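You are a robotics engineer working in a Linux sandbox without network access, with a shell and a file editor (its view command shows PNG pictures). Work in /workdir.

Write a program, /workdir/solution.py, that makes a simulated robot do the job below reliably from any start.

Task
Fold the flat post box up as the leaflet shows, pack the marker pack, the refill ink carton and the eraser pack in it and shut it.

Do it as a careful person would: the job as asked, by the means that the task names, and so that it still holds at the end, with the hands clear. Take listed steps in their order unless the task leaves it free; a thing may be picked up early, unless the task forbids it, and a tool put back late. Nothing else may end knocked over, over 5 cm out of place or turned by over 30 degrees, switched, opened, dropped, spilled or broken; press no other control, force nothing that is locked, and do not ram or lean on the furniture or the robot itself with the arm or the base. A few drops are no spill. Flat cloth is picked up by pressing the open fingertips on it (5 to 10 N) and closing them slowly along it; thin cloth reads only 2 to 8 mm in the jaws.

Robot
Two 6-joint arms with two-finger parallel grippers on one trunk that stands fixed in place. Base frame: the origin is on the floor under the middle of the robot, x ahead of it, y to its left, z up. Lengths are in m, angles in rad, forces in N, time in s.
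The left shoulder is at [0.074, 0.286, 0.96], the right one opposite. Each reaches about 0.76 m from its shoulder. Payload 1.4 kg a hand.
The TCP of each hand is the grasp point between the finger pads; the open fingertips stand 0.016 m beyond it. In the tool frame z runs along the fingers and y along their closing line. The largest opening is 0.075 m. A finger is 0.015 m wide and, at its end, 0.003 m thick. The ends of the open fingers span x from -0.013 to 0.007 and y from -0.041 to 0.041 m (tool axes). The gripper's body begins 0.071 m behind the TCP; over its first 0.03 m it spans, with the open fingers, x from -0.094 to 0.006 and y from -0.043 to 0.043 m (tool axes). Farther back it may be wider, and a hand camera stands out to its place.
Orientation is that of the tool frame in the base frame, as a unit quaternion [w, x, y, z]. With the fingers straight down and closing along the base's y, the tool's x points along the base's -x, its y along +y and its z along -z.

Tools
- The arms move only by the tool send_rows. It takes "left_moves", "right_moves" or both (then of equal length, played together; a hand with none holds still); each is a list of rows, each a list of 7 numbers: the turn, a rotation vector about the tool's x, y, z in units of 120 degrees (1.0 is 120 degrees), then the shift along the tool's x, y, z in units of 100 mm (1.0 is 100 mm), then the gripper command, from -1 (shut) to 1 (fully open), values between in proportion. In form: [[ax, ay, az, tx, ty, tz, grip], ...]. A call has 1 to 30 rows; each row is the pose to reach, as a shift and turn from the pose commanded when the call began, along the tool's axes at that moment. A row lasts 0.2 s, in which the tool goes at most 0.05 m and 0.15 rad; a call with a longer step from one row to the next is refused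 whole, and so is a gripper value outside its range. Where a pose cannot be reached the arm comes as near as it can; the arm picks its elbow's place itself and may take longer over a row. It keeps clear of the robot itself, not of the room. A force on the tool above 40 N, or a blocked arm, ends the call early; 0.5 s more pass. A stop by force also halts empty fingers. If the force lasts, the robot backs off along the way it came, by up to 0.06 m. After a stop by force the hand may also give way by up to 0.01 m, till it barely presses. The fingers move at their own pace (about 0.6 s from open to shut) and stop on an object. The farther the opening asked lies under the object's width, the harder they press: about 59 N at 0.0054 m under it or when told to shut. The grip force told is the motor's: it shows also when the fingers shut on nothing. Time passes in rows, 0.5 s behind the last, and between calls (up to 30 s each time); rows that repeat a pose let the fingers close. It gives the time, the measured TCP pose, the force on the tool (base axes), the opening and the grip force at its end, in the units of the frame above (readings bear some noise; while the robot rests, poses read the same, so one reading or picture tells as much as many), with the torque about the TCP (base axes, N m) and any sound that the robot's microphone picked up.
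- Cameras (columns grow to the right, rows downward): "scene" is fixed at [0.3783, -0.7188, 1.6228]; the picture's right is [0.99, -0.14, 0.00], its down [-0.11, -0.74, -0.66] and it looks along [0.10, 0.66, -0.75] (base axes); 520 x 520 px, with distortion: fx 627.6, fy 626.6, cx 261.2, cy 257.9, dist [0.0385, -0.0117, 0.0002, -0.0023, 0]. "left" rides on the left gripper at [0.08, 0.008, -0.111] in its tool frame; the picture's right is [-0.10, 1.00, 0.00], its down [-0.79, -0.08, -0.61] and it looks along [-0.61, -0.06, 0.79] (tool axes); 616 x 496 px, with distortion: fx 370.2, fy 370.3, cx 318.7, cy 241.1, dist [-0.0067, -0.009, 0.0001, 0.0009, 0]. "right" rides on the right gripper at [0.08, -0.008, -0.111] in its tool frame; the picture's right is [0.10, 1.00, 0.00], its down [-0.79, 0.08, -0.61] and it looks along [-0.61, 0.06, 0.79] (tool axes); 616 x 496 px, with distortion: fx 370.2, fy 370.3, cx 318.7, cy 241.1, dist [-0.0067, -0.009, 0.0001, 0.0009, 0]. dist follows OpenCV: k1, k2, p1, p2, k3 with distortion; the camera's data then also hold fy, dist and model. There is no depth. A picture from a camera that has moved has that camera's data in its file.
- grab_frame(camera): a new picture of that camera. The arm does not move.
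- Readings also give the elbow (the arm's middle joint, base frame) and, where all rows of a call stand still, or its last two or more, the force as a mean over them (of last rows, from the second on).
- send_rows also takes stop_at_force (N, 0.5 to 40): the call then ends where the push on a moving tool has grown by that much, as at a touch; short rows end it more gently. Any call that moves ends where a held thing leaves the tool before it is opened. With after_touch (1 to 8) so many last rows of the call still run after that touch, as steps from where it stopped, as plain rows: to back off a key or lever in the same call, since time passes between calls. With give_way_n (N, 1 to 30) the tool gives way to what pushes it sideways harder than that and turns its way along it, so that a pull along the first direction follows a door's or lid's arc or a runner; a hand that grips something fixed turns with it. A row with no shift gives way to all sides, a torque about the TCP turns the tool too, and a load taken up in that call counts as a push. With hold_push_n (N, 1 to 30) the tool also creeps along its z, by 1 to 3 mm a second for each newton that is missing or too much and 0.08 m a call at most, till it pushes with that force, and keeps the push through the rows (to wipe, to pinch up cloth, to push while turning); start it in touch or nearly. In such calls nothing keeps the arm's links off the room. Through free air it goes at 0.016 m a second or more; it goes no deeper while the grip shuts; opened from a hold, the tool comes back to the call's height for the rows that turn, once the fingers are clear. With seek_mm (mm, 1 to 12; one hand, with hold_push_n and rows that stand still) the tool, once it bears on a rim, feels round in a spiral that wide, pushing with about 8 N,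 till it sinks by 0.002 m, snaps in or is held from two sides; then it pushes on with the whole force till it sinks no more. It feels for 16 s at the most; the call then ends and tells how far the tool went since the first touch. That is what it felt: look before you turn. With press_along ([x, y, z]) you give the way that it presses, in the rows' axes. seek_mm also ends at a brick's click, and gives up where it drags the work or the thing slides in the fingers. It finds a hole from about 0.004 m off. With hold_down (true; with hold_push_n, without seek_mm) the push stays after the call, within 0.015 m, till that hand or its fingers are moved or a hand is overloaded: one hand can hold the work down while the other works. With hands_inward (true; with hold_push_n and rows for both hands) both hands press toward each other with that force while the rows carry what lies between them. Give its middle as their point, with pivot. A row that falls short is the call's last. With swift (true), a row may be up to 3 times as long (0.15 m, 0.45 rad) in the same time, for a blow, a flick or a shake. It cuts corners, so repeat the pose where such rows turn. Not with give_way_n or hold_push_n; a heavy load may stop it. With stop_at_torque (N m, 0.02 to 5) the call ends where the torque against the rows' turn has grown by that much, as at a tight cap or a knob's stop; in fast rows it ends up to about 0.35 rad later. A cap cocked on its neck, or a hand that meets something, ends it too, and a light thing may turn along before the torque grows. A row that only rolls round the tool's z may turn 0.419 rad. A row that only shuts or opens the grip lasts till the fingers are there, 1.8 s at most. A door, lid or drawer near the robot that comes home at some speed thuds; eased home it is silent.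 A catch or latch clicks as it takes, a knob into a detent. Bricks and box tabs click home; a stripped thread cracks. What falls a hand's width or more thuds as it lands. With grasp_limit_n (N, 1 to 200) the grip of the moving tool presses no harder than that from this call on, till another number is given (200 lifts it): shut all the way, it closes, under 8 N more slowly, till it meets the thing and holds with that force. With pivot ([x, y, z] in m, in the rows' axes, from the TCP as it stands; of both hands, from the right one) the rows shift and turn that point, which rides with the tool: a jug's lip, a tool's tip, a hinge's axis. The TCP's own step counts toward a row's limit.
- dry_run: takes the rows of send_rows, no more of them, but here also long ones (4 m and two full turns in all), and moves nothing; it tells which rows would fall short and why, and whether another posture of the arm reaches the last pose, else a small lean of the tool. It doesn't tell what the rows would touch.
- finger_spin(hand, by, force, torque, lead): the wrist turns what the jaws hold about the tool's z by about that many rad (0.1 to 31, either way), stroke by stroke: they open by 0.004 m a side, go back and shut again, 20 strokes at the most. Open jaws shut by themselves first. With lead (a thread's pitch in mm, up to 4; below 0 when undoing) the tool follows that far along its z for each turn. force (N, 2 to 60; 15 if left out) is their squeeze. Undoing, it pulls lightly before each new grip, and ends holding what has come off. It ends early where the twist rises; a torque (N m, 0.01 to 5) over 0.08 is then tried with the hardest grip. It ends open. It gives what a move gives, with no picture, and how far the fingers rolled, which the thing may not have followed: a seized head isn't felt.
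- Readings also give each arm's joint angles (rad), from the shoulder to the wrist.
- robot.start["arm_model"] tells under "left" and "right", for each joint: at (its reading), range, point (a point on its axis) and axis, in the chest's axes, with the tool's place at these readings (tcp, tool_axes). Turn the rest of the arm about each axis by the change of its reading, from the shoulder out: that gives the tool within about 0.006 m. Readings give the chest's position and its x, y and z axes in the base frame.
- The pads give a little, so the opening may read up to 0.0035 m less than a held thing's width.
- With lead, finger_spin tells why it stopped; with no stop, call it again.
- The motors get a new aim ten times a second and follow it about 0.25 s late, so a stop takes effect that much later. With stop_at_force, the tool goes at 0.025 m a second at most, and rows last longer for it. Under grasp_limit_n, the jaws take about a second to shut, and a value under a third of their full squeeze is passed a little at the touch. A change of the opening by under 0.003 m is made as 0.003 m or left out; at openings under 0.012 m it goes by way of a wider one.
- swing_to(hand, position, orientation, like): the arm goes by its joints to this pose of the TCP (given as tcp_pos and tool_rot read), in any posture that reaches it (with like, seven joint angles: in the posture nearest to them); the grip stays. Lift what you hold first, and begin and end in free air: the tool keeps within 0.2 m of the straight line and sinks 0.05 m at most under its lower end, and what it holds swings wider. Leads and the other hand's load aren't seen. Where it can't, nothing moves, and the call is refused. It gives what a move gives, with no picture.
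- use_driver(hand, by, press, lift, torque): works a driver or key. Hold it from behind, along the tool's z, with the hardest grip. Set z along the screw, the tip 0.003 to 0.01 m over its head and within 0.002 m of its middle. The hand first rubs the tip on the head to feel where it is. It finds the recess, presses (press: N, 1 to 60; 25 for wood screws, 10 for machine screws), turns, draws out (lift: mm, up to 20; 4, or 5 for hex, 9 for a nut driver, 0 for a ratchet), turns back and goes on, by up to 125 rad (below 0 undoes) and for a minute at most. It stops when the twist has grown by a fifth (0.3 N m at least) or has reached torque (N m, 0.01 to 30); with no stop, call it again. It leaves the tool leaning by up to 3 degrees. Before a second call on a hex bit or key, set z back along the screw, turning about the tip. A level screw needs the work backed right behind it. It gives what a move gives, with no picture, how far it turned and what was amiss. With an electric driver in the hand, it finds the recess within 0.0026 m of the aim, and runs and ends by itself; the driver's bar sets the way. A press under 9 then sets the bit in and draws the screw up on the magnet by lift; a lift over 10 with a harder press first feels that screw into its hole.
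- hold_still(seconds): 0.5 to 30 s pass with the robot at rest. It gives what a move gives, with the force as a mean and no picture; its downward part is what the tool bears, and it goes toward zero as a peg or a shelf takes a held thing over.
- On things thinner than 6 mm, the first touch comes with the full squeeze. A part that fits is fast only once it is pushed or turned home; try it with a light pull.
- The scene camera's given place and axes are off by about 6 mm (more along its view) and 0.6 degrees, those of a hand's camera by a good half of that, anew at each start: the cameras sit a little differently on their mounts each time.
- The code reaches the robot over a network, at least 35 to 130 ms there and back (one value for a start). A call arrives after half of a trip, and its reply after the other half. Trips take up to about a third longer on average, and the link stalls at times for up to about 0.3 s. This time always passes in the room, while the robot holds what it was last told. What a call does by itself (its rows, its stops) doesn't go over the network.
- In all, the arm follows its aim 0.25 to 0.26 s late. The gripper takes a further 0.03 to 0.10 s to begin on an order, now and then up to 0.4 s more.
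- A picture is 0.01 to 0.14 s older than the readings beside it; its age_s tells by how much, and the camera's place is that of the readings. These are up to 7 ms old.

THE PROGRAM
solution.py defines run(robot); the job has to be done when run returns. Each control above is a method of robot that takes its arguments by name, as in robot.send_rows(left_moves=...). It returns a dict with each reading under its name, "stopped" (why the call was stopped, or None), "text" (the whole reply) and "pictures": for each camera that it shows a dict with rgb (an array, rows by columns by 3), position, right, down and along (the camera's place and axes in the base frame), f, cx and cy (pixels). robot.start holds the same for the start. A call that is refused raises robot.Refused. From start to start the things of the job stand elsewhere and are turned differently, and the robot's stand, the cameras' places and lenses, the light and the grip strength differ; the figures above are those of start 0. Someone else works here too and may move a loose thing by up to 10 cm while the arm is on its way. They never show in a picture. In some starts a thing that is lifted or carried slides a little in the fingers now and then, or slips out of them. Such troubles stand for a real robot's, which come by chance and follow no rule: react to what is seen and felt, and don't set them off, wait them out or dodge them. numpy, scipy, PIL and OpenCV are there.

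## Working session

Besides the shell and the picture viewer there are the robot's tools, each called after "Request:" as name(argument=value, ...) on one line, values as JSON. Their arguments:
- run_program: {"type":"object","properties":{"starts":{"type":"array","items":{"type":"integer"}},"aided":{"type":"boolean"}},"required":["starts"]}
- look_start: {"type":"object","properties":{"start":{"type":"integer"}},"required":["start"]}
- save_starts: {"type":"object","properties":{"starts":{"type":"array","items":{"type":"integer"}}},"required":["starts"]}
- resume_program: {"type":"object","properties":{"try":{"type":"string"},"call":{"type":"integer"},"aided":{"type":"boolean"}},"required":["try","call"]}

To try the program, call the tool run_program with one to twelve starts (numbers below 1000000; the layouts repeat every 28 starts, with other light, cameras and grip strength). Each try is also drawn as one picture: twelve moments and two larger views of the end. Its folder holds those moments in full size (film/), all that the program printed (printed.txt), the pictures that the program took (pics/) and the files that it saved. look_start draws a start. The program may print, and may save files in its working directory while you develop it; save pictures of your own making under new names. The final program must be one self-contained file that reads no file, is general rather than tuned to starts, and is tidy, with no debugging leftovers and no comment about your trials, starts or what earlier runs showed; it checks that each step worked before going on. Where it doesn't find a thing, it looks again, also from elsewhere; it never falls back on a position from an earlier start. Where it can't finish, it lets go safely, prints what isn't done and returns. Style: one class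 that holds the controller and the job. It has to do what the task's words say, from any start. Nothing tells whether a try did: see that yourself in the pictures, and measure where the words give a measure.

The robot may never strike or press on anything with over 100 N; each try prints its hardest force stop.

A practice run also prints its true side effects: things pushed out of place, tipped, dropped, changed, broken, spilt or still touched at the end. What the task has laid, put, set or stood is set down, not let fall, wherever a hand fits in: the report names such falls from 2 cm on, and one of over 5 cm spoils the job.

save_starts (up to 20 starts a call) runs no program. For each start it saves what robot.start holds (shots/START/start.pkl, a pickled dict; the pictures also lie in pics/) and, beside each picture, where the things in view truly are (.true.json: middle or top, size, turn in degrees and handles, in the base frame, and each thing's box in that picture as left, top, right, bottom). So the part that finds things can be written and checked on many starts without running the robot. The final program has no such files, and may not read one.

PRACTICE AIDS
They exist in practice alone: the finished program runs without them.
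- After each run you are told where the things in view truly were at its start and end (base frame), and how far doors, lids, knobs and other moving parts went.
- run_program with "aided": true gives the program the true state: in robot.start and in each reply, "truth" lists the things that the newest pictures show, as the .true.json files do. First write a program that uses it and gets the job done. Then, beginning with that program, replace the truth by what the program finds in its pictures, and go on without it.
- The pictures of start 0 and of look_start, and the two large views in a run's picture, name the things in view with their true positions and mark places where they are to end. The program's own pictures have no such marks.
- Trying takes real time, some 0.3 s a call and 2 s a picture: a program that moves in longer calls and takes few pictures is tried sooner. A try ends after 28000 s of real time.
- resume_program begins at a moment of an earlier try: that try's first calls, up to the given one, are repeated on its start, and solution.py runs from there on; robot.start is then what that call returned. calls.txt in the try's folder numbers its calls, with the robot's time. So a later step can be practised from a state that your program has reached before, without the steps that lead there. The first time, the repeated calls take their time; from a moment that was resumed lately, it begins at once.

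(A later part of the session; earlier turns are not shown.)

Request:
run_program(starts=[79,84,63,64,65,66,67,68,69,70,71,72])

```text
start 79: the program ran to its end; ended at 1234 s after 515 calls; force stops 0; side effects: none; picture: runs/110_start79/film.png
truly, at the start (base frame, m): flat post box middle [0.301, 0.217, 0.741], turned -15.0 degrees; marker pack middle [0.395, -0.169, 0.758], turned 96.0 degrees; flat post box inside top [0.302, 0.218, 0.743], turned -15.0 degrees; refill ink carton middle [0.481, -0.183, 0.76], turned 89.0 degrees; eraser pack middle [0.559, -0.148, 0.757], turned 101.0 degrees; flat post box right side middle [0.413, 0.186, 0.741], turned to 0.0 degrees (shut 90.0, open 0.0); flat post box right front ear middle [0.389, 0.102, 0.741], turned to -0.0 degrees (shut 90.0, open 0.0); flat post box front wall middle [0.278, 0.134, 0.741], turned to -0.0 degrees (shut 90.0, open 0.0); flat post box wall top middle [0.271, 0.108, 0.741], turned to -0.0 degrees (shut 90.0, open 0.0); flat post box right back ear middle [0.435, 0.268, 0.741], turned to 0.0 degrees (shut 90.0, open 0.0); flat post box inner wall middle [0.264, 0.082, 0.741], turned to -0.0 degrees (shut 90.0, open 0.0); flat post box back wall middle [0.324, 0.299, 0.741], turned to -0.0 degrees (shut 90.0, open 0.0); flat post box left side middle [0.19, 0.248, 0.741], turned to 0.0 degrees (shut 90.0, open 0.0); flat post box left front ear middle [0.166, 0.163, 0.741], turned to -0.0 degrees (shut 90.0, open 0.0); flat post box right lid wing middle [0.447, 0.352, 0.741], turned to 0.0 degrees (shut 90.0, open 0.0); flat post box lid middle [0.345, 0.377, 0.741], turned to -0.0 degrees (shut 90.0, open 0.0)
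truly, at the end (base frame, m): flat post box middle [0.311, 0.087, 0.741], turned -5.0 degrees; flat post box left back ear middle [0.252, 0.15, 0.765], turned to 89.9 degrees (shut 90.0, open 0.0); flat post box back wall middle [0.316, 0.148, 0.766], turned to 89.1 degrees (shut 90.0, open 0.0)
truly, parts that move: flat post box right side turns from 90 (shut) to 0 (open) degrees: 0 at the start, 0 to 142.4 on the way, 89.6 at the end; flat post box right front ear turns from 90 (shut) to 0 (open) degrees: -0 at the start, -17 to 157.7 on the way, 89.6 at the end; flat post box front wall turns from 90 (shut) to 0 (open) degrees: -0 at the start, -2.5 to 91 on the way, 89.4 at the end; flat post box wall top turns from 90 (shut) to 0 (open) degrees: -0 at the start, -0.5 to 97.5 on the way, 82.8 at the end; flat post box right back ear turns from 90 (shut) to 0 (open) degrees: 0 at the start, -17 to 159.1 on the way, 89.5 at the end; flat post box inner wall turns from 90 (shut) to 0 (open) degrees: -0 at the start, -0.6 to 108.5 on the way, 96.3 at the end; flat post box back wall turns from 90 (shut) to 0 (open) degrees: -0 at the start, -2 to 90.7 on the way, 89.1 at the end; flat post box left side turns from 90 (shut) to 0 (open) degrees: 0 at the start, 0 to 140.1 on the way, 90.1 at the end
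The box is folded, packed and shut.

start 84: the program ran to its end; ended at 1198 s after 475 calls; force stops 0; side effects: none; picture: runs/110_start84/film.png
truly, at the start (base frame, m): flat post box middle [0.441, 0.028, 0.741], turned -80.0 degrees; marker pack middle [0.481, -0.24, 0.758], turned 106.0 degrees; flat post box inside top [0.442, 0.028, 0.743], turned -80.0 degrees; refill ink carton middle [0.568, -0.238, 0.76], turned 99.0 degrees; eraser pack middle [0.639, -0.19, 0.757], turned 111.0 degrees; flat post box inner wall middle [0.303, 0.005, 0.741], turned to -0.0 degrees (shut 90.0, open 0.0); flat post box wall top middle [0.329, 0.009, 0.741], turned to -0.0 degrees (shut 90.0, open 0.0); flat post box front wall middle [0.356, 0.014, 0.741], turned to -0.0 degrees (shut 90.0, open 0.0); flat post box left front ear middle [0.335, 0.127, 0.741], turned to -0.0 degrees (shut 90.0, open 0.0); flat post box right front ear middle [0.374, -0.1, 0.741], turned to -0.0 degrees (shut 90.0, open 0.0); flat post box left side middle [0.421, 0.142, 0.741], turned to 0.0 degrees (shut 90.0, open 0.0); flat post box right side middle [0.46, -0.086, 0.741], turned to 0.0 degrees (shut 90.0, open 0.0); goods work board middle [0.563, -0.219, 0.744], turned 104.0 degrees; flat post box back wall middle [0.525, 0.043, 0.741], turned to -0.0 degrees (shut 90.0, open 0.0); flat post box left back ear middle [0.505, 0.156, 0.741], turned to 0.0 degrees (shut 90.0, open 0.0); flat post box right back ear middle [0.544, -0.071, 0.741], turned to 0.0 degrees (shut 90.0, open 0.0)
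truly, at the end (base frame, m): flat post box middle [0.436, -0.051, 0.741], turned 23.0 degrees; marker pack middle [0.433, -0.025, 0.752], turned 23.0 degrees; flat post box inside top [0.435, -0.049, 0.743], turned 23.0 degrees; refill ink carton middle [0.412, -0.085, 0.754], turned 23.0 degrees; eraser pack middle [0.481, -0.058, 0.751], turned -158.0 degrees
truly, parts that move: flat post box inner wall turns from 90 (shut) to 0 (open) degrees: -0 at the start, -0 to 111.1 on the way, 95.3 at the end; flat post box wall top turns from 90 (shut) to 0 (open) degrees: -0 at the start, -0.1 to 97.6 on the way, 83.8 at the end; flat post box front wall turns from 90 (shut) to 0 (open) degrees: -0 at the start, -0.5 to 90.9 on the way, 89.4 at the end; flat post box left front ear turns from 90 (shut) to 0 (open) degrees: -0 at the start, -77 to 161.9 on the way, 89.6 at the end; flat post box right front ear turns from 90 (shut) to 0 (open) degrees: -0 at the start, -23.6 to 162.4 on the way, 89.6 at the end; flat post box left side turns from 90 (shut) to 0 (open) degrees: 0 at the start, 0 to 160.4 on the way, 90.6 at the end; flat post box right side turns from 90 (shut) to 0 (open) degrees: 0 at the start, 0 to 144.7 on the way, 89.8 at the end; flat post box back wall turns from 90 (shut) to 0 (open) degrees: -0 at the start, -3.3 to 90.7 on the way, 87.6 at the end
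The box is folded, packed and shut.

start 63: the program ran to its end; ended at 1369 s after 529 calls; force stops 0; side effects: none; picture: runs/110_start63/film.png
truly, at the start (base frame, m): flat post box middle [0.388, 0.288, 0.741], turned -58.0 degrees; marker pack middle [0.516, -0.147, 0.758], turned -157.0 degrees; flat post box inside top [0.389, 0.289, 0.743], turned -58.0 degrees; refill ink carton middle [0.504, -0.06, 0.76], turned -164.0 degrees; eraser pack middle [0.448, 0.004, 0.757], turned -152.0 degrees; flat post box front wall middle [0.315, 0.243, 0.741], turned to -0.0 degrees (shut 90.0, open 0.0); flat post box wall top middle [0.292, 0.228, 0.741], turned to -0.0 degrees (shut 90.0, open 0.0); flat post box left side middle [0.327, 0.386, 0.741], turned to 0.0 degrees (shut 90.0, open 0.0); flat post box inner wall middle [0.269, 0.214, 0.741], turned to -0.0 degrees (shut 90.0, open 0.0); flat post box left front ear middle [0.252, 0.34, 0.741], turned to -0.0 degrees (shut 90.0, open 0.0); flat post box back wall middle [0.461, 0.333, 0.741], turned to -0.0 degrees (shut 90.0, open 0.0); flat post box right side middle [0.449, 0.19, 0.741], turned to 0.0 degrees (shut 90.0, open 0.0); flat post box right front ear middle [0.375, 0.144, 0.741], turned to -0.0 degrees (shut 90.0, open 0.0); flat post box left back ear middle [0.399, 0.431, 0.741], turned to 0.0 degrees (shut 90.0, open 0.0); flat post box right back ear middle [0.521, 0.235, 0.741], turned to 0.0 degrees (shut 90.0, open 0.0); flat post box lid middle [0.529, 0.376, 0.741], turned to -0.0 degrees (shut 90.0, open 0.0)
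truly, at the end (base frame, m): flat post box inside top [0.455, 0.148, 0.743], turned 12.0 degrees; flat post box left back ear middle [0.38, 0.191, 0.765], turned to 89.4 degrees (shut 90.0, open 0.0); flat post box back wall middle [0.442, 0.208, 0.766], turned to 87.6 degrees (shut 90.0, open 0.0)
truly, parts that move: flat post box front wall turns from 90 (shut) to 0 (open) degrees: -0 at the start, -1.9 to 91 on the way, 89.4 at the end; flat post box wall top turns from 90 (shut) to 0 (open) degrees: -0 at the start, -0.1 to 97.3 on the way, 87.1 at the end; flat post box left side turns from 90 (shut) to 0 (open) degrees: 0 at the start, 0 to 147.5 on the way, 90.1 at the end; flat post box inner wall turns from 90 (shut) to 0 (open) degrees: -0 at the start, -6 to 109.6 on the way, 92 at the end; flat post box left front ear turns from 90 (shut) to 0 (open) degrees: -0 at the start, -30.7 to 147 on the way, 89.6 at the end; flat post box back wall turns from 90 (shut) to 0 (open) degrees: -0 at the start, -1.2 to 90.6 on the way, 87.6 at the end; flat post box right side turns from 90 (shut) to 0 (open) degrees: 0 at the start, 0 to 145.7 on the way, 89.8 at the end; flat post box right front ear turns from 90 (shut) to 0 (open) degrees: -0 at the start, -26.2 to 160.5 on the way, 89.6 at the end
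The box is folded, packed and shut.

start 64: the program ran to its end; ended at 1349 s after 544 calls; force stops 0; side effects: none; picture: runs/110_start64/film.png
truly, at the start (base frame, m): flat post box middle [0.418, 0.266, 0.741], turned -87.0 degrees; marker pack middle [0.47, -0.135, 0.758], turned 133.0 degrees; flat post box inside top [0.42, 0.266, 0.743], turned -87.0 degrees; refill ink carton middle [0.547, -0.094, 0.76], turned 126.0 degrees; eraser pack middle [0.588, -0.019, 0.757], turned 138.0 degrees; flat post box wall top middle [0.305, 0.259, 0.741], turned to -0.0 degrees (shut 90.0, open 0.0); flat post box inner wall middle [0.278, 0.258, 0.741], turned to -0.0 degrees (shut 90.0, open 0.0); flat post box front wall middle [0.333, 0.261, 0.741], turned to -0.0 degrees (shut 90.0, open 0.0); flat post box right front ear middle [0.338, 0.145, 0.741], turned to -0.0 degrees (shut 90.0, open 0.0); flat post box left front ear middle [0.324, 0.376, 0.741], turned to -0.0 degrees (shut 90.0, open 0.0); flat post box right side middle [0.425, 0.15, 0.741], turned to 0.0 degrees (shut 90.0, open 0.0); flat post box left side middle [0.412, 0.381, 0.741], turned to 0.0 degrees (shut 90.0, open 0.0); flat post box back wall middle [0.504, 0.271, 0.741], turned to -0.0 degrees (shut 90.0, open 0.0); flat post box right back ear middle [0.51, 0.155, 0.741], turned to 0.0 degrees (shut 90.0, open 0.0); flat post box left back ear middle [0.497, 0.386, 0.741], turned to 0.0 degrees (shut 90.0, open 0.0); flat post box lid middle [0.584, 0.275, 0.741], turned to -0.0 degrees (shut 90.0, open 0.0)
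truly, at the end (base frame, m): flat post box inside top [0.376, 0.109, 0.743], turned 7.0 degrees; flat post box left back ear middle [0.305, 0.157, 0.766], turned to 89.4 degrees (shut 90.0, open 0.0); flat post box back wall middle [0.369, 0.169, 0.766], turned to 87.6 degrees (shut 90.0, open 0.0)
truly, parts that move: flat post box wall top turns from 90 (shut) to 0 (open) degrees: -0 at the start, -0.1 to 97.8 on the way, 79.9 at the end; flat post box inner wall turns from 90 (shut) to 0 (open) degrees: -0 at the start, -0 to 110.4 on the way, 99.1 at the end; flat post box front wall turns from 90 (shut) to 0 (open) degrees: -0 at the start, -4.1 to 90.6 on the way, 89.5 at the end; flat post box right front ear turns from 90 (shut) to 0 (open) degrees: -0 at the start, -75.5 to 163.1 on the way, 89.6 at the end; flat post box left front ear turns from 90 (shut) to 0 (open) degrees: -0 at the start, -77.7 to 148.4 on the way, 89.6 at the end; flat post box right side turns from 90 (shut) to 0 (open) degrees: 0 at the start, 0 to 160 on the way, 90.1 at the end; flat post box left side turns from 90 (shut) to 0 (open) degrees: 0 at the start, 0 to 160.6 on the way, 89.8 at the end; flat post box back wall turns from 90 (shut) to 0 (open) degrees: -0 at the start, -0.8 to 90.6 on the way, 87.6 at the end
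The box is folded, packed and shut.

start 65: the program ran to its end; ended at 1243 s after 489 calls; force stops 0; side effects: none; picture: runs/110_start65/film.png
truly, at the start (base frame, m): flat post box middle [0.407, 0.126, 0.741], turned -105.0 degrees; marker pack middle [0.361, -0.222, 0.758], turned 100.0 degrees; flat post box inside top [0.409, 0.125, 0.743], turned -105.0 degrees; refill ink carton middle [0.448, -0.23, 0.76], turned 93.0 degrees; eraser pack middle [0.523, -0.189, 0.757], turned 105.0 degrees; flat post box right front ear middle [0.293, 0.036, 0.741], turned to -0.0 degrees (shut 90.0, open 0.0); flat post box wall top middle [0.298, 0.154, 0.741], turned to -0.0 degrees (shut 90.0, open 0.0); flat post box inner wall middle [0.272, 0.161, 0.741], turned to -0.0 degrees (shut 90.0, open 0.0); flat post box front wall middle [0.324, 0.147, 0.741], turned to -0.0 degrees (shut 90.0, open 0.0); flat post box right side middle [0.378, 0.014, 0.741], turned to 0.0 degrees (shut 90.0, open 0.0); flat post box right back ear middle [0.46, -0.008, 0.741], turned to 0.0 degrees (shut 90.0, open 0.0); goods work board middle [0.445, -0.21, 0.744], turned 98.0 degrees; flat post box left front ear middle [0.352, 0.26, 0.741], turned to -0.0 degrees (shut 90.0, open 0.0); flat post box back wall middle [0.49, 0.104, 0.741], turned to -0.0 degrees (shut 90.0, open 0.0); flat post box left side middle [0.437, 0.237, 0.741], turned to 0.0 degrees (shut 90.0, open 0.0); flat post box right lid wing middle [0.544, -0.019, 0.741], turned to 0.0 degrees (shut 90.0, open 0.0)
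truly, at the end (base frame, m): flat post box inside top [0.354, 0.024, 0.743], turned -33.0 degrees; goods work board middle [0.445, -0.21, 0.744], turned 98.0 degrees
truly, parts that move: flat post box right front ear turns from 90 (shut) to 0 (open) degrees: -0 at the start, -72.2 to 162.1 on the way, 89.6 at the end; flat post box wall top turns from 90 (shut) to 0 (open) degrees: -0 at the start, -0.1 to 97.9 on the way, 80.6 at the end; flat post box inner wall turns from 90 (shut) to 0 (open) degrees: -0 at the start, -0 to 109.7 on the way, 98.5 at the end; flat post box front wall turns from 90 (shut) to 0 (open) degrees: -0 at the start, -1.9 to 90.6 on the way, 89.5 at the end; flat post box right side turns from 90 (shut) to 0 (open) degrees: 0 at the start, 0 to 159 on the way, 91.6 at the end; flat post box right back ear turns from 90 (shut) to 0 (open) degrees: 0 at the start, -72.2 to 154.5 on the way, 89.5 at the end; flat post box left front ear turns from 90 (shut) to 0 (open) degrees: -0 at the start, -73.7 to 152.3 on the way, 89.6 at the end; flat post box back wall turns from 90 (shut) to 0 (open) degrees: -0 at the start, -1.8 to 90.7 on the way, 87.6 at the end
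The box is folded, packed and shut.

start 66: the program ran to its end; ended at 2157 s after 710 calls; force stops 1, the hardest at 132 N; side effects: none; picture: runs/110_start66/film.png
truly, at the start (base frame, m): flat post box middle [0.314, 0.101, 0.741], turned -99.0 degrees; marker pack middle [0.368, -0.18, 0.758], turned 85.0 degrees; flat post box inside top [0.316, 0.101, 0.743], turned -99.0 degrees; refill ink carton middle [0.45, -0.211, 0.76], turned 78.0 degrees; eraser pack middle [0.533, -0.192, 0.757], turned 90.0 degrees; flat post box back wall middle [0.399, 0.088, 0.741], turned to -0.0 degrees (shut 90.0, open 0.0); flat post box front wall middle [0.23, 0.114, 0.741], turned to -0.0 degrees (shut 90.0, open 0.0); flat post box right side middle [0.297, -0.013, 0.741], turned to 0.0 degrees (shut 90.0, open 0.0); flat post box wall top middle [0.202, 0.119, 0.741], turned to -0.0 degrees (shut 90.0, open 0.0); flat post box left side middle [0.332, 0.216, 0.741], turned to 0.0 degrees (shut 90.0, open 0.0); flat post box right back ear middle [0.381, -0.026, 0.741], turned to 0.0 degrees (shut 90.0, open 0.0); flat post box right front ear middle [0.21, 0.0, 0.741], turned to -0.0 degrees (shut 90.0, open 0.0); flat post box left back ear middle [0.416, 0.202, 0.741], turned to 0.0 degrees (shut 90.0, open 0.0); flat post box inner wall middle [0.176, 0.123, 0.741], turned to -0.0 degrees (shut 90.0, open 0.0); flat post box left front ear middle [0.246, 0.229, 0.741], turned to -0.0 degrees (shut 90.0, open 0.0); flat post box lid middle [0.479, 0.076, 0.741], turned to -0.0 degrees (shut 90.0, open 0.0)
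truly, at the end (base frame, m): eraser pack middle [0.433, 0.176, 0.751], turned -4.0 degrees; flat post box back wall middle [0.383, 0.278, 0.766], turned to 86.5 degrees (shut 90.0, open 0.0); flat post box left lid wing middle [0.293, 0.223, 0.782], turned to 93.2 degrees (shut 90.0, open 0.0); flat post box lid middle [0.38, 0.224, 0.799], turned to 84.1 degrees (shut 90.0, open 0.0); flat post box left side middle [0.288, 0.221, 0.766], turned to 89.7 degrees (shut 90.0, open 0.0); flat post box lid flap middle [0.376, 0.166, 0.788], turned to 92.2 degrees (shut 90.0, open 0.0); flat post box right lid wing middle [0.466, 0.212, 0.782], turned to 89.6 degrees (shut 90.0, open 0.0); flat post box wall top middle [0.375, 0.157, 0.79], turned to 83.7 degrees (shut 90.0, open 0.0); flat post box right side middle [0.47, 0.209, 0.766], turned to 91.6 degrees (shut 90.0, open 0.0); flat post box inner wall middle [0.376, 0.16, 0.767], turned to 95.9 degrees (shut 90.0, open 0.0); flat post box front wall middle [0.375, 0.153, 0.766], turned to 89.5 degrees (shut 90.0, open 0.0)
truly, parts that move: flat post box back wall turns from 90 (shut) to 0 (open) degrees: -0 at the start, -2 to 90.8 on the way, 86.5 at the end; flat post box front wall turns from 90 (shut) to 0 (open) degrees: -0 at the start, -3.5 to 90.6 on the way, 89.5 at the end; flat post box right side turns from 90 (shut) to 0 (open) degrees: 0 at the start, 0 to 143 on the way, 91.6 at the end; flat post box wall top turns from 90 (shut) to 0 (open) degrees: -0 at the start, -0.1 to 97.9 on the way, 83.7 at the end; flat post box left side turns from 90 (shut) to 0 (open) degrees: 0 at the start, 0 to 160.6 on the way, 89.7 at the end; flat post box right back ear turns from 90 (shut) to 0 (open) degrees: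 0 at the start, -18.8 to 157.1 on the way, 89.5 at the end; flat post box right front ear turns from 90 (shut) to 0 (open) degrees: -0 at the start, -18.8 to 158.6 on the way, 89.6 at the end; flat post box left back ear turns from 90 (shut) to 0 (open) degrees: 0 at the start, -77.6 to 162.4 on the way, 89.4 at the end
Stopped: lost sight of the box. Not done: shutting the box.

start 67: the program ran to its end; ended at 1282 s after 508 calls; force stops 0; side effects: none; picture: runs/110_start67/film.png
truly, at the start (base frame, m): flat post box middle [0.456, 0.163, 0.741], turned -105.0 degrees; marker pack middle [0.53, -0.247, 0.758], turned 165.0 degrees; flat post box inside top [0.458, 0.163, 0.743], turned -105.0 degrees; refill ink carton middle [0.574, -0.172, 0.76], turned 158.0 degrees; eraser pack middle [0.569, -0.086, 0.757], turned 170.0 degrees; flat post box right front ear middle [0.342, 0.073, 0.741], turned to -0.0 degrees (shut 90.0, open 0.0); flat post box inner wall middle [0.32, 0.198, 0.741], turned to -0.0 degrees (shut 90.0, open 0.0); flat post box wall top middle [0.346, 0.192, 0.741], turned to -0.0 degrees (shut 90.0, open 0.0); flat post box front wall middle [0.373, 0.185, 0.741], turned to -0.0 degrees (shut 90.0, open 0.0); flat post box right side middle [0.427, 0.051, 0.741], turned to 0.0 degrees (shut 90.0, open 0.0); flat post box left front ear middle [0.4, 0.297, 0.741], turned to -0.0 degrees (shut 90.0, open 0.0); flat post box right back ear middle [0.509, 0.03, 0.741], turned to 0.0 degrees (shut 90.0, open 0.0); flat post box back wall middle [0.539, 0.142, 0.741], turned to -0.0 degrees (shut 90.0, open 0.0); flat post box left side middle [0.485, 0.275, 0.741], turned to 0.0 degrees (shut 90.0, open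 0.0); flat post box right lid wing middle [0.593, 0.02, 0.741], turned to 0.0 degrees (shut 90.0, open 0.0); flat post box left back ear middle [0.567, 0.254, 0.741], turned to 0.0 degrees (shut 90.0, open 0.0)
truly, at the end (base frame, m): flat post box middle [0.413, 0.075, 0.741], turned -1.0 degrees; flat post box inside top [0.413, 0.077, 0.743], turned -1.0 degrees
truly, parts that move: flat post box right front ear turns from 90 (shut) to 0 (open) degrees: -0 at the start, -73.4 to 162 on the way, 89.6 at the end; flat post box inner wall turns from 90 (shut) to 0 (open) degrees: -0 at the start, -0 to 110 on the way, 94.2 at the end; flat post box wall top turns from 90 (shut) to 0 (open) degrees: -0 at the start, -0.1 to 97.5 on the way, 85 at the end; flat post box front wall turns from 90 (shut) to 0 (open) degrees: -0 at the start, -1.2 to 90.6 on the way, 89.4 at the end; flat post box right side turns from 90 (shut) to 0 (open) degrees: 0 at the start, 0 to 159.4 on the way, 90 at the end; flat post box left front ear turns from 90 (shut) to 0 (open) degrees: -0 at the start, -74.4 to 162.1 on the way, 89.6 at the end; flat post box right back ear turns from 90 (shut) to 0 (open) degrees: 0 at the start, -73.4 to 153.3 on the way, 89.4 at the end; flat post box back wall turns from 90 (shut) to 0 (open) degrees: -0 at the start, -2.5 to 90.6 on the way, 87.6 at the end
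The box is folded, packed and shut.

start 68: the program ran to its end; ended at 1234 s after 495 calls; force stops 0; side effects: none; picture: runs/110_start68/film.png
truly, at the start (base frame, m): flat post box middle [0.438, 0.07, 0.741], turned -74.0 degrees; marker pack middle [0.457, -0.34, 0.758], turned 178.0 degrees; flat post box inside top [0.439, 0.071, 0.743], turned -74.0 degrees; refill ink carton middle [0.482, -0.256, 0.76], turned 171.0 degrees; eraser pack middle [0.457, -0.175, 0.757], turned -177.0 degrees; flat post box left front ear middle [0.322, 0.158, 0.741], turned to -0.0 degrees (shut 90.0, open 0.0); flat post box wall top middle [0.328, 0.04, 0.741], turned to -0.0 degrees (shut 90.0, open 0.0); flat post box front wall middle [0.355, 0.047, 0.741], turned to -0.0 degrees (shut 90.0, open 0.0); flat post box inner wall middle [0.303, 0.033, 0.741], turned to -0.0 degrees (shut 90.0, open 0.0); flat post box left side middle [0.407, 0.182, 0.741], turned to 0.0 degrees (shut 90.0, open 0.0); goods work board middle [0.462, -0.255, 0.744], turned 176.0 degrees; flat post box right front ear middle [0.384, -0.065, 0.741], turned to -0.0 degrees (shut 90.0, open 0.0); flat post box left back ear middle [0.489, 0.204, 0.741], turned to 0.0 degrees (shut 90.0, open 0.0); flat post box back wall middle [0.52, 0.093, 0.741], turned to -0.0 degrees (shut 90.0, open 0.0); flat post box right side middle [0.468, -0.041, 0.741], turned to 0.0 degrees (shut 90.0, open 0.0); flat post box right back ear middle [0.551, -0.018, 0.741], turned to 0.0 degrees (shut 90.0, open 0.0)
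truly, at the end (base frame, m): flat post box middle [0.451, 0.017, 0.741], turned 16.0 degrees; goods work board middle [0.462, -0.255, 0.744], turned 176.0 degrees
truly, parts that move: flat post box left front ear turns from 90 (shut) to 0 (open) degrees: -0 at the start, -75.3 to 161.6 on the way, 89.6 at the end; flat post box wall top turns from 90 (shut) to 0 (open) degrees: -0 at the start, -0.1 to 97.6 on the way, 77.8 at the end; flat post box front wall turns from 90 (shut) to 0 (open) degrees: -0 at the start, -2.1 to 90.6 on the way, 89.5 at the end; flat post box inner wall turns from 90 (shut) to 0 (open) degrees: -0 at the start, -0 to 111 on the way, 101.2 at the end; flat post box left side turns from 90 (shut) to 0 (open) degrees: 0 at the start, 0 to 159.9 on the way, 90.1 at the end; flat post box right front ear turns from 90 (shut) to 0 (open) degrees: -0 at the start, -37.6 to 162.5 on the way, 89.6 at the end; flat post box left back ear turns from 90 (shut) to 0 (open) degrees: 0 at the start, -75.2 to 162.5 on the way, 89.4 at the end; flat post box back wall turns from 90 (shut) to 0 (open) degrees: -0 at the start, -4.5 to 90.6 on the way, 87.6 at the end
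The box is folded, packed and shut.

start 69: the program ran to its end; ended at 1305 s after 367 calls; force stops 0; side effects: none; picture: runs/110_start69/film.png
truly, at the start (base frame, m): flat post box middle [0.387, 0.05, 0.741], turned -99.0 degrees; marker pack middle [0.403, -0.199, 0.758], turned 42.0 degrees; flat post box inside top [0.389, 0.05, 0.743], turned -99.0 degrees; refill ink carton middle [0.442, -0.276, 0.76], turned 35.0 degrees; eraser pack middle [0.517, -0.318, 0.757], turned 47.0 degrees; flat post box wall top middle [0.276, 0.069, 0.741], turned to -0.0 degrees (shut 90.0, open 0.0); flat post box inner wall middle [0.249, 0.073, 0.741], turned to -0.0 degrees (shut 90.0, open 0.0); flat post box front wall middle [0.303, 0.065, 0.741], turned to -0.0 degrees (shut 90.0, open 0.0); flat post box right front ear middle [0.282, -0.049, 0.741], turned to -0.0 degrees (shut 90.0, open 0.0); flat post box left front ear middle [0.32, 0.179, 0.741], turned to -0.0 degrees (shut 90.0, open 0.0); flat post box right side middle [0.368, -0.064, 0.741], turned to 0.0 degrees (shut 90.0, open 0.0); flat post box left side middle [0.406, 0.164, 0.741], turned to 0.0 degrees (shut 90.0, open 0.0); flat post box back wall middle [0.472, 0.036, 0.741], turned to -0.0 degrees (shut 90.0, open 0.0); flat post box right back ear middle [0.452, -0.078, 0.741], turned to 0.0 degrees (shut 90.0, open 0.0); flat post box left back ear middle [0.49, 0.15, 0.741], turned to 0.0 degrees (shut 90.0, open 0.0); flat post box lid middle [0.551, 0.023, 0.741], turned to -0.0 degrees (shut 90.0, open 0.0)
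truly, at the end (base frame, m): flat post box middle [0.402, 0.148, 0.742], turned -178.0 degrees; marker pack middle [0.347, -0.228, 0.758], turned 58.0 degrees; flat post box inside top [0.402, 0.146, 0.743], turned -178.0 degrees; refill ink carton middle [0.405, -0.293, 0.76], turned 51.0 degrees; eraser pack middle [0.488, -0.313, 0.757], turned 63.0 degrees; flat post box inner wall middle [0.396, 0.288, 0.742], turned to 0.1 degrees (shut 90.0, open 0.0); goods work board middle [0.416, -0.277, 0.744], turned 56.0 degrees; flat post box wall top middle [0.397, 0.261, 0.742], turned to -0.1 degrees (shut 90.0, open 0.0); flat post box right front ear middle [0.335, 0.203, 0.768], turned to 89.7 degrees (shut 90.0, open 0.0); flat post box front wall middle [0.398, 0.233, 0.742], turned to -0.0 degrees (shut 90.0, open 0.0); flat post box right side middle [0.308, 0.144, 0.766], turned to 85.0 degrees (shut 90.0, open 0.0)
truly, parts that move: flat post box wall top turns from 90 (shut) to 0 (open) degrees: -0 at the start, -0.1 to -0 on the way, -0.1 at the end; flat post box inner wall turns from 90 (shut) to 0 (open) degrees: -0 at the start, -0 to 0.1 on the way, 0.1 at the end; flat post box front wall turns from 90 (shut) to 0 (open) degrees: -0 at the start, -0 to 1.3 on the way, -0 at the end; flat post box right front ear turns from 90 (shut) to 0 (open) degrees: -0 at the start, -25.4 to 161 on the way, 89.7 at the end; flat post box left front ear turns from 90 (shut) to 0 (open) degrees: -0 at the start, -76.6 to -0 on the way, -40.3 at the end; flat post box right side turns from 90 (shut) to 0 (open) degrees: 0 at the start, 0 to 145.4 on the way, 85 at the end; flat post box left side turns from 90 (shut) to 0 (open) degrees: 0 at the start, 0 to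 160.3 on the way, 90.9 at the end; flat post box back wall turns from 90 (shut) to 0 (open) degrees: -0 at the start, -4.6 to 0.1 on the way, 0 at the end
Stopped: lost sight of the box. Not done: folding the walls, folding the lid's flap and wings, checking the back ears, packing the goods, shutting the box.

start 70: the program ran to its end; ended at 1476 s after 605 calls; force stops 0; side effects: none; picture: runs/110_start70/film.png
truly, at the start (base frame, m): flat post box middle [0.337, 0.191, 0.741], turned -59.0 degrees; marker pack middle [0.34, -0.036, 0.758], turned 30.0 degrees; flat post box inside top [0.338, 0.192, 0.743], turned -59.0 degrees; refill ink carton middle [0.362, -0.12, 0.76], turned 23.0 degrees; eraser pack middle [0.427, -0.177, 0.757], turned 35.0 degrees; flat post box back wall middle [0.41, 0.235, 0.741], turned to -0.0 degrees (shut 90.0, open 0.0); flat post box right side middle [0.396, 0.092, 0.741], turned to 0.0 degrees (shut 90.0, open 0.0); flat post box front wall middle [0.263, 0.147, 0.741], turned to -0.0 degrees (shut 90.0, open 0.0); flat post box right back ear middle [0.469, 0.136, 0.741], turned to 0.0 degrees (shut 90.0, open 0.0); flat post box wall top middle [0.24, 0.133, 0.741], turned to -0.0 degrees (shut 90.0, open 0.0); flat post box right front ear middle [0.321, 0.047, 0.741], turned to -0.0 degrees (shut 90.0, open 0.0); flat post box left side middle [0.278, 0.291, 0.741], turned to 0.0 degrees (shut 90.0, open 0.0); flat post box inner wall middle [0.216, 0.119, 0.741], turned to -0.0 degrees (shut 90.0, open 0.0); flat post box left back ear middle [0.351, 0.334, 0.741], turned to 0.0 degrees (shut 90.0, open 0.0); flat post box lid middle [0.48, 0.276, 0.741], turned to -0.0 degrees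 (shut 90.0, open 0.0); flat post box left front ear middle [0.202, 0.246, 0.741], turned to -0.0 degrees (shut 90.0, open 0.0)
truly, at the end (base frame, m): flat post box middle [0.394, 0.143, 0.741], turned 21.0 degrees; flat post box inside top [0.393, 0.144, 0.743], turned 21.0 degrees; flat post box back wall middle [0.371, 0.201, 0.766], turned to 87.6 degrees (shut 90.0, open 0.0); flat post box left back ear middle [0.313, 0.174, 0.766], turned to 89.4 degrees (shut 90.0, open 0.0); flat post box lid middle [0.391, 0.149, 0.786], turned to 95.8 degrees (shut 90.0, open 0.0)
truly, parts that move: flat post box back wall turns from 90 (shut) to 0 (open) degrees: -0 at the start, -1.9 to 90.6 on the way, 87.6 at the end; flat post box right side turns from 90 (shut) to 0 (open) degrees: 0 at the start, 0 to 144 on the way, 90 at the end; flat post box front wall turns from 90 (shut) to 0 (open) degrees: -0 at the start, -0.3 to 90.6 on the way, 89.5 at the end; flat post box right back ear turns from 90 (shut) to 0 (open) degrees: 0 at the start, -21.7 to 150.6 on the way, 89.4 at the end; flat post box wall top turns from 90 (shut) to 0 (open) degrees: -0 at the start, -0.1 to 97.8 on the way, 82.2 at the end; flat post box right front ear turns from 90 (shut) to 0 (open) degrees: -0 at the start, -21.8 to 160.9 on the way, 89.6 at the end; flat post box left side turns from 90 (shut) to 0 (open) degrees: 0 at the start, 0 to 159.5 on the way, 89.8 at the end; flat post box inner wall turns from 90 (shut) to 0 (open) degrees: -0 at the start, -0 to 110.7 on the way, 96.9 at the end
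The box is folded, packed and shut.

start 71: the program ran to its end; ended at 1452 s after 584 calls; force stops 0; side effects: none; picture: runs/110_start71/film.png
truly, at the start (base frame, m): flat post box middle [0.28, 0.124, 0.741], turned -96.0 degrees; marker pack middle [0.427, -0.238, 0.758], turned -178.0 degrees; flat post box inside top [0.281, 0.124, 0.743], turned -96.0 degrees; refill ink carton middle [0.447, -0.153, 0.76], turned 175.0 degrees; eraser pack middle [0.417, -0.073, 0.757], turned -173.0 degrees; goods work board middle [0.427, -0.153, 0.744], turned -180.0 degrees; flat post box right side middle [0.268, 0.009, 0.741], turned to 0.0 degrees (shut 90.0, open 0.0); flat post box right front ear middle [0.181, 0.018, 0.741], turned to -0.0 degrees (shut 90.0, open 0.0); flat post box front wall middle [0.194, 0.133, 0.741], turned to -0.0 degrees (shut 90.0, open 0.0); flat post box right back ear middle [0.352, 0.0, 0.741], turned to 0.0 degrees (shut 90.0, open 0.0); flat post box back wall middle [0.365, 0.115, 0.741], turned to -0.0 degrees (shut 90.0, open 0.0); flat post box wall top middle [0.167, 0.136, 0.741], turned to -0.0 degrees (shut 90.0, open 0.0); flat post box inner wall middle [0.14, 0.139, 0.741], turned to -0.0 degrees (shut 90.0, open 0.0); flat post box right lid wing middle [0.437, 0.002, 0.741], turned to 0.0 degrees (shut 90.0, open 0.0); flat post box left side middle [0.292, 0.239, 0.741], turned to 0.0 degrees (shut 90.0, open 0.0); flat post box lid middle [0.445, 0.107, 0.741], turned to -0.0 degrees (shut 90.0, open 0.0)
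truly, at the end (base frame, m): flat post box middle [0.467, 0.083, 0.741], turned 16.0 degrees; flat post box inside top [0.467, 0.084, 0.743], turned 16.0 degrees
truly, parts that move: flat post box right side turns from 90 (shut) to 0 (open) degrees: 0 at the start, 0 to 148.7 on the way, 90.2 at the end; flat post box right front ear turns from 90 (shut) to 0 (open) degrees: -0 at the start, -36.2 to 161.2 on the way, 89.6 at the end; flat post box front wall turns from 90 (shut) to 0 (open) degrees: -0 at the start, -0 to 90.7 on the way, 89.5 at the end; flat post box right back ear turns from 90 (shut) to 0 (open) degrees: 0 at the start, -36.1 to 156.7 on the way, 89.4 at the end; flat post box back wall turns from 90 (shut) to 0 (open) degrees: -0 at the start, -3.7 to 90.6 on the way, 87.6 at the end; flat post box wall top turns from 90 (shut) to 0 (open) degrees: -0 at the start, -0 to 96.3 on the way, 82 at the end; flat post box inner wall turns from 90 (shut) to 0 (open) degrees: -0 at the start, -0 to 108.8 on the way, 97.1 at the end; flat post box right lid wing turns from 90 (shut) to 0 (open) degrees: 0 at the start, 0 to 172 on the way, 94.1 at the end
The box is folded, packed and shut.

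start 72: the program ran to its end; ended at 1166 s after 467 calls; force stops 0; side effects: none; picture: runs/110_start72/film.png
truly, at the start (base frame, m): flat post box middle [0.43, 0.135, 0.741], turned -73.0 degrees; marker pack middle [0.504, -0.255, 0.758], turned 151.0 degrees; flat post box inside top [0.431, 0.135, 0.743], turned -73.0 degrees; refill ink carton middle [0.565, -0.192, 0.76], turned 144.0 degrees; eraser pack middle [0.58, -0.108, 0.757], turned 156.0 degrees; flat post box wall top middle [0.321, 0.103, 0.741], turned to -0.0 degrees (shut 90.0, open 0.0); flat post box inner wall middle [0.295, 0.095, 0.741], turned to -0.0 degrees (shut 90.0, open 0.0); flat post box front wall middle [0.347, 0.11, 0.741], turned to -0.0 degrees (shut 90.0, open 0.0); flat post box left front ear middle [0.313, 0.221, 0.741], turned to -0.0 degrees (shut 90.0, open 0.0); flat post box right front ear middle [0.379, -0.001, 0.741], turned to -0.0 degrees (shut 90.0, open 0.0); flat post box left side middle [0.397, 0.246, 0.741], turned to 0.0 degrees (shut 90.0, open 0.0); flat post box right side middle [0.463, 0.024, 0.741], turned to 0.0 degrees (shut 90.0, open 0.0); goods work board middle [0.548, -0.182, 0.744], turned 149.0 degrees; flat post box back wall middle [0.512, 0.159, 0.741], turned to -0.0 degrees (shut 90.0, open 0.0); flat post box left back ear middle [0.478, 0.27, 0.741], turned to 0.0 degrees (shut 90.0, open 0.0); flat post box right back ear middle [0.544, 0.048, 0.741], turned to 0.0 degrees (shut 90.0, open 0.0)
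truly, at the end (base frame, m): flat post box middle [0.479, 0.074, 0.741], turned 26.0 degrees; flat post box inside top [0.478, 0.076, 0.743], turned 26.0 degrees
truly, parts that move: flat post box wall top turns from 90 (shut) to 0 (open) degrees: -0 at the start, -0.1 to 98.4 on the way, 81.9 at the end; flat post box inner wall turns from 90 (shut) to 0 (open) degrees: -0 at the start, -0 to 109.9 on the way, 97.2 at the end; flat post box front wall turns from 90 (shut) to 0 (open) degrees: -0 at the start, -0.5 to 90.6 on the way, 89.5 at the end; flat post box left front ear turns from 90 (shut) to 0 (open) degrees: -0 at the start, -75.9 to 150.4 on the way, 89.6 at the end; flat post box right front ear turns from 90 (shut) to 0 (open) degrees: -0 at the start, -71.4 to 162.1 on the way, 89.6 at the end; flat post box left side turns from 90 (shut) to 0 (open) degrees: 0 at the start, 0 to 160.1 on the way, 89.8 at the end; flat post box right side turns from 90 (shut) to 0 (open) degrees: 0 at the start, 0 to 158.8 on the way, 90 at the end; flat post box back wall turns from 90 (shut) to 0 (open) degrees: -0 at the start, -0.8 to 90.6 on the way, 87.6 at the end
The box is folded, packed and shut.
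```

```bash
cd /workdir; ls runs/110_start66 runs/110_start66/film; ls runs/110_start66/pics | grep png | tr '\n' ' '; grep -v -E "^[0-9]+ [0-9.]+ s (send_rows|grab_frame|hold_still)$" runs/110_start66/calls.txt; cat runs/110_start66/printed.txt; cat runs/110_start66/pics/$(ls runs/110_start66/pics | grep json | tail -1)
```

```text
runs/110_start66:
calls.txt
film
film.png
pics
printed.txt
solution.py

runs/110_start66/film:
00_0s.png
01_70s.png
02_163s.png
03_343s.png
04_686s.png
05_911s.png
06_1122s.png
07_1430s.png
08_1763s.png
09_1910s.png
10_2022s.png
11_2157s.png
000_left.png 000_right.png 000_scene.png 004_scene.png 007_scene.png 011_scene.png 012_left.png 013_right.png 017_left.png 024_left.png 030_right.png 035_left.png 069_left.png 077_left.png 086_left.png 090_right.png 096_left.png 126_left.png 131_right.png 136_left.png 144_left.png 147_left.png 155_left.png 161_left.png 168_left.png 171_left.png 176_right.png 184_right.png 188_left.png 194_left.png 196_left.png 202_left.png 205_right.png 209_left.png 217_left.png 223_left.png 229_left.png 231_left.png 235_right.png 243_right.png 245_right.png 261_right.png 266_left.png 270_left.png 272_left.png 276_right.png 297_left.png 305_right.png 309_left.png 313_left.png 317_right.png 321_left.png 330_left.png 332_left.png 339_left.png 345_left.png 349_left.png 353_right.png 357_left.png 370_left.png 377_left.png 381_left.png 384_left.png 391_left.png 395_right.png 399_left.png 410_left.png 415_scene.png 417_left.png 420_right.png 424_left.png 427_left.png 434_left.png 436_left.png 441_scene.png 443_left.png 446_right.png 448_right.png 451_right.png 457_right.png 459_right.png 466_scene.png 468_left.png 471_right.png 474_left.png 478_left.png 481_right.png 484_right.png 491_right.png 493_right.png 498_scene.png 500_left.png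 502_left.png 506_left.png 509_right.png 513_left.png 529_right.png 555_scene.png 557_left.png 560_right.png 564_left.png 582_scene.png 584_left.png 587_right.png 590_left.png 592_scene.png 594_left.png 597_right.png 600_left.png 602_scene.png 604_left.png 607_right.png 610_left.png 612_scene.png 614_left.png 617_right.png 620_left.png 622_scene.png 624_left.png 627_right.png 630_left.png 636_left.png 639_scene.png 641_left.png 644_right.png 647_left.png 649_scene.png 651_left.png 653_left.png 659_left.png 661_scene.png 663_left.png 667_right.png 670_scene.png 672_left.png 675_right.png 677_right.png 683_left.png 685_scene.png 687_left.png 690_right.png 692_right.png 696_left.png 701_left.png 702_scene.png 706_scene.png 708_left.png 711_right.png 713_right.png 715_scene.png 717_left.png 720_right.png 722_right.png 726_left.png 731_left.png 732_scene.png 736_scene.png 738_left.png 741_right.png 744_left.png 748_left.png 750_scene.png 752_left.png 755_right.png 757_right.png 759_scene.png 761_left.png 764_right.png Stopped: lost sight of the box. Not done: shutting the box.
{"position": [0.3363, -0.065, 1.0375], "right": [-0.7658, 0.643, 0.0062], "down": [0.4962, 0.5848, 0.6417], "along": [0.409, 0.4944, -0.7669], "f": 370.2, "cx": 318.7, "cy": 241.1, "fy": 370.3, "dist": [-0.0067, -0.009, 0.0001, 0.0009, 0], "model": "radial", "age_s": 0.027}
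```

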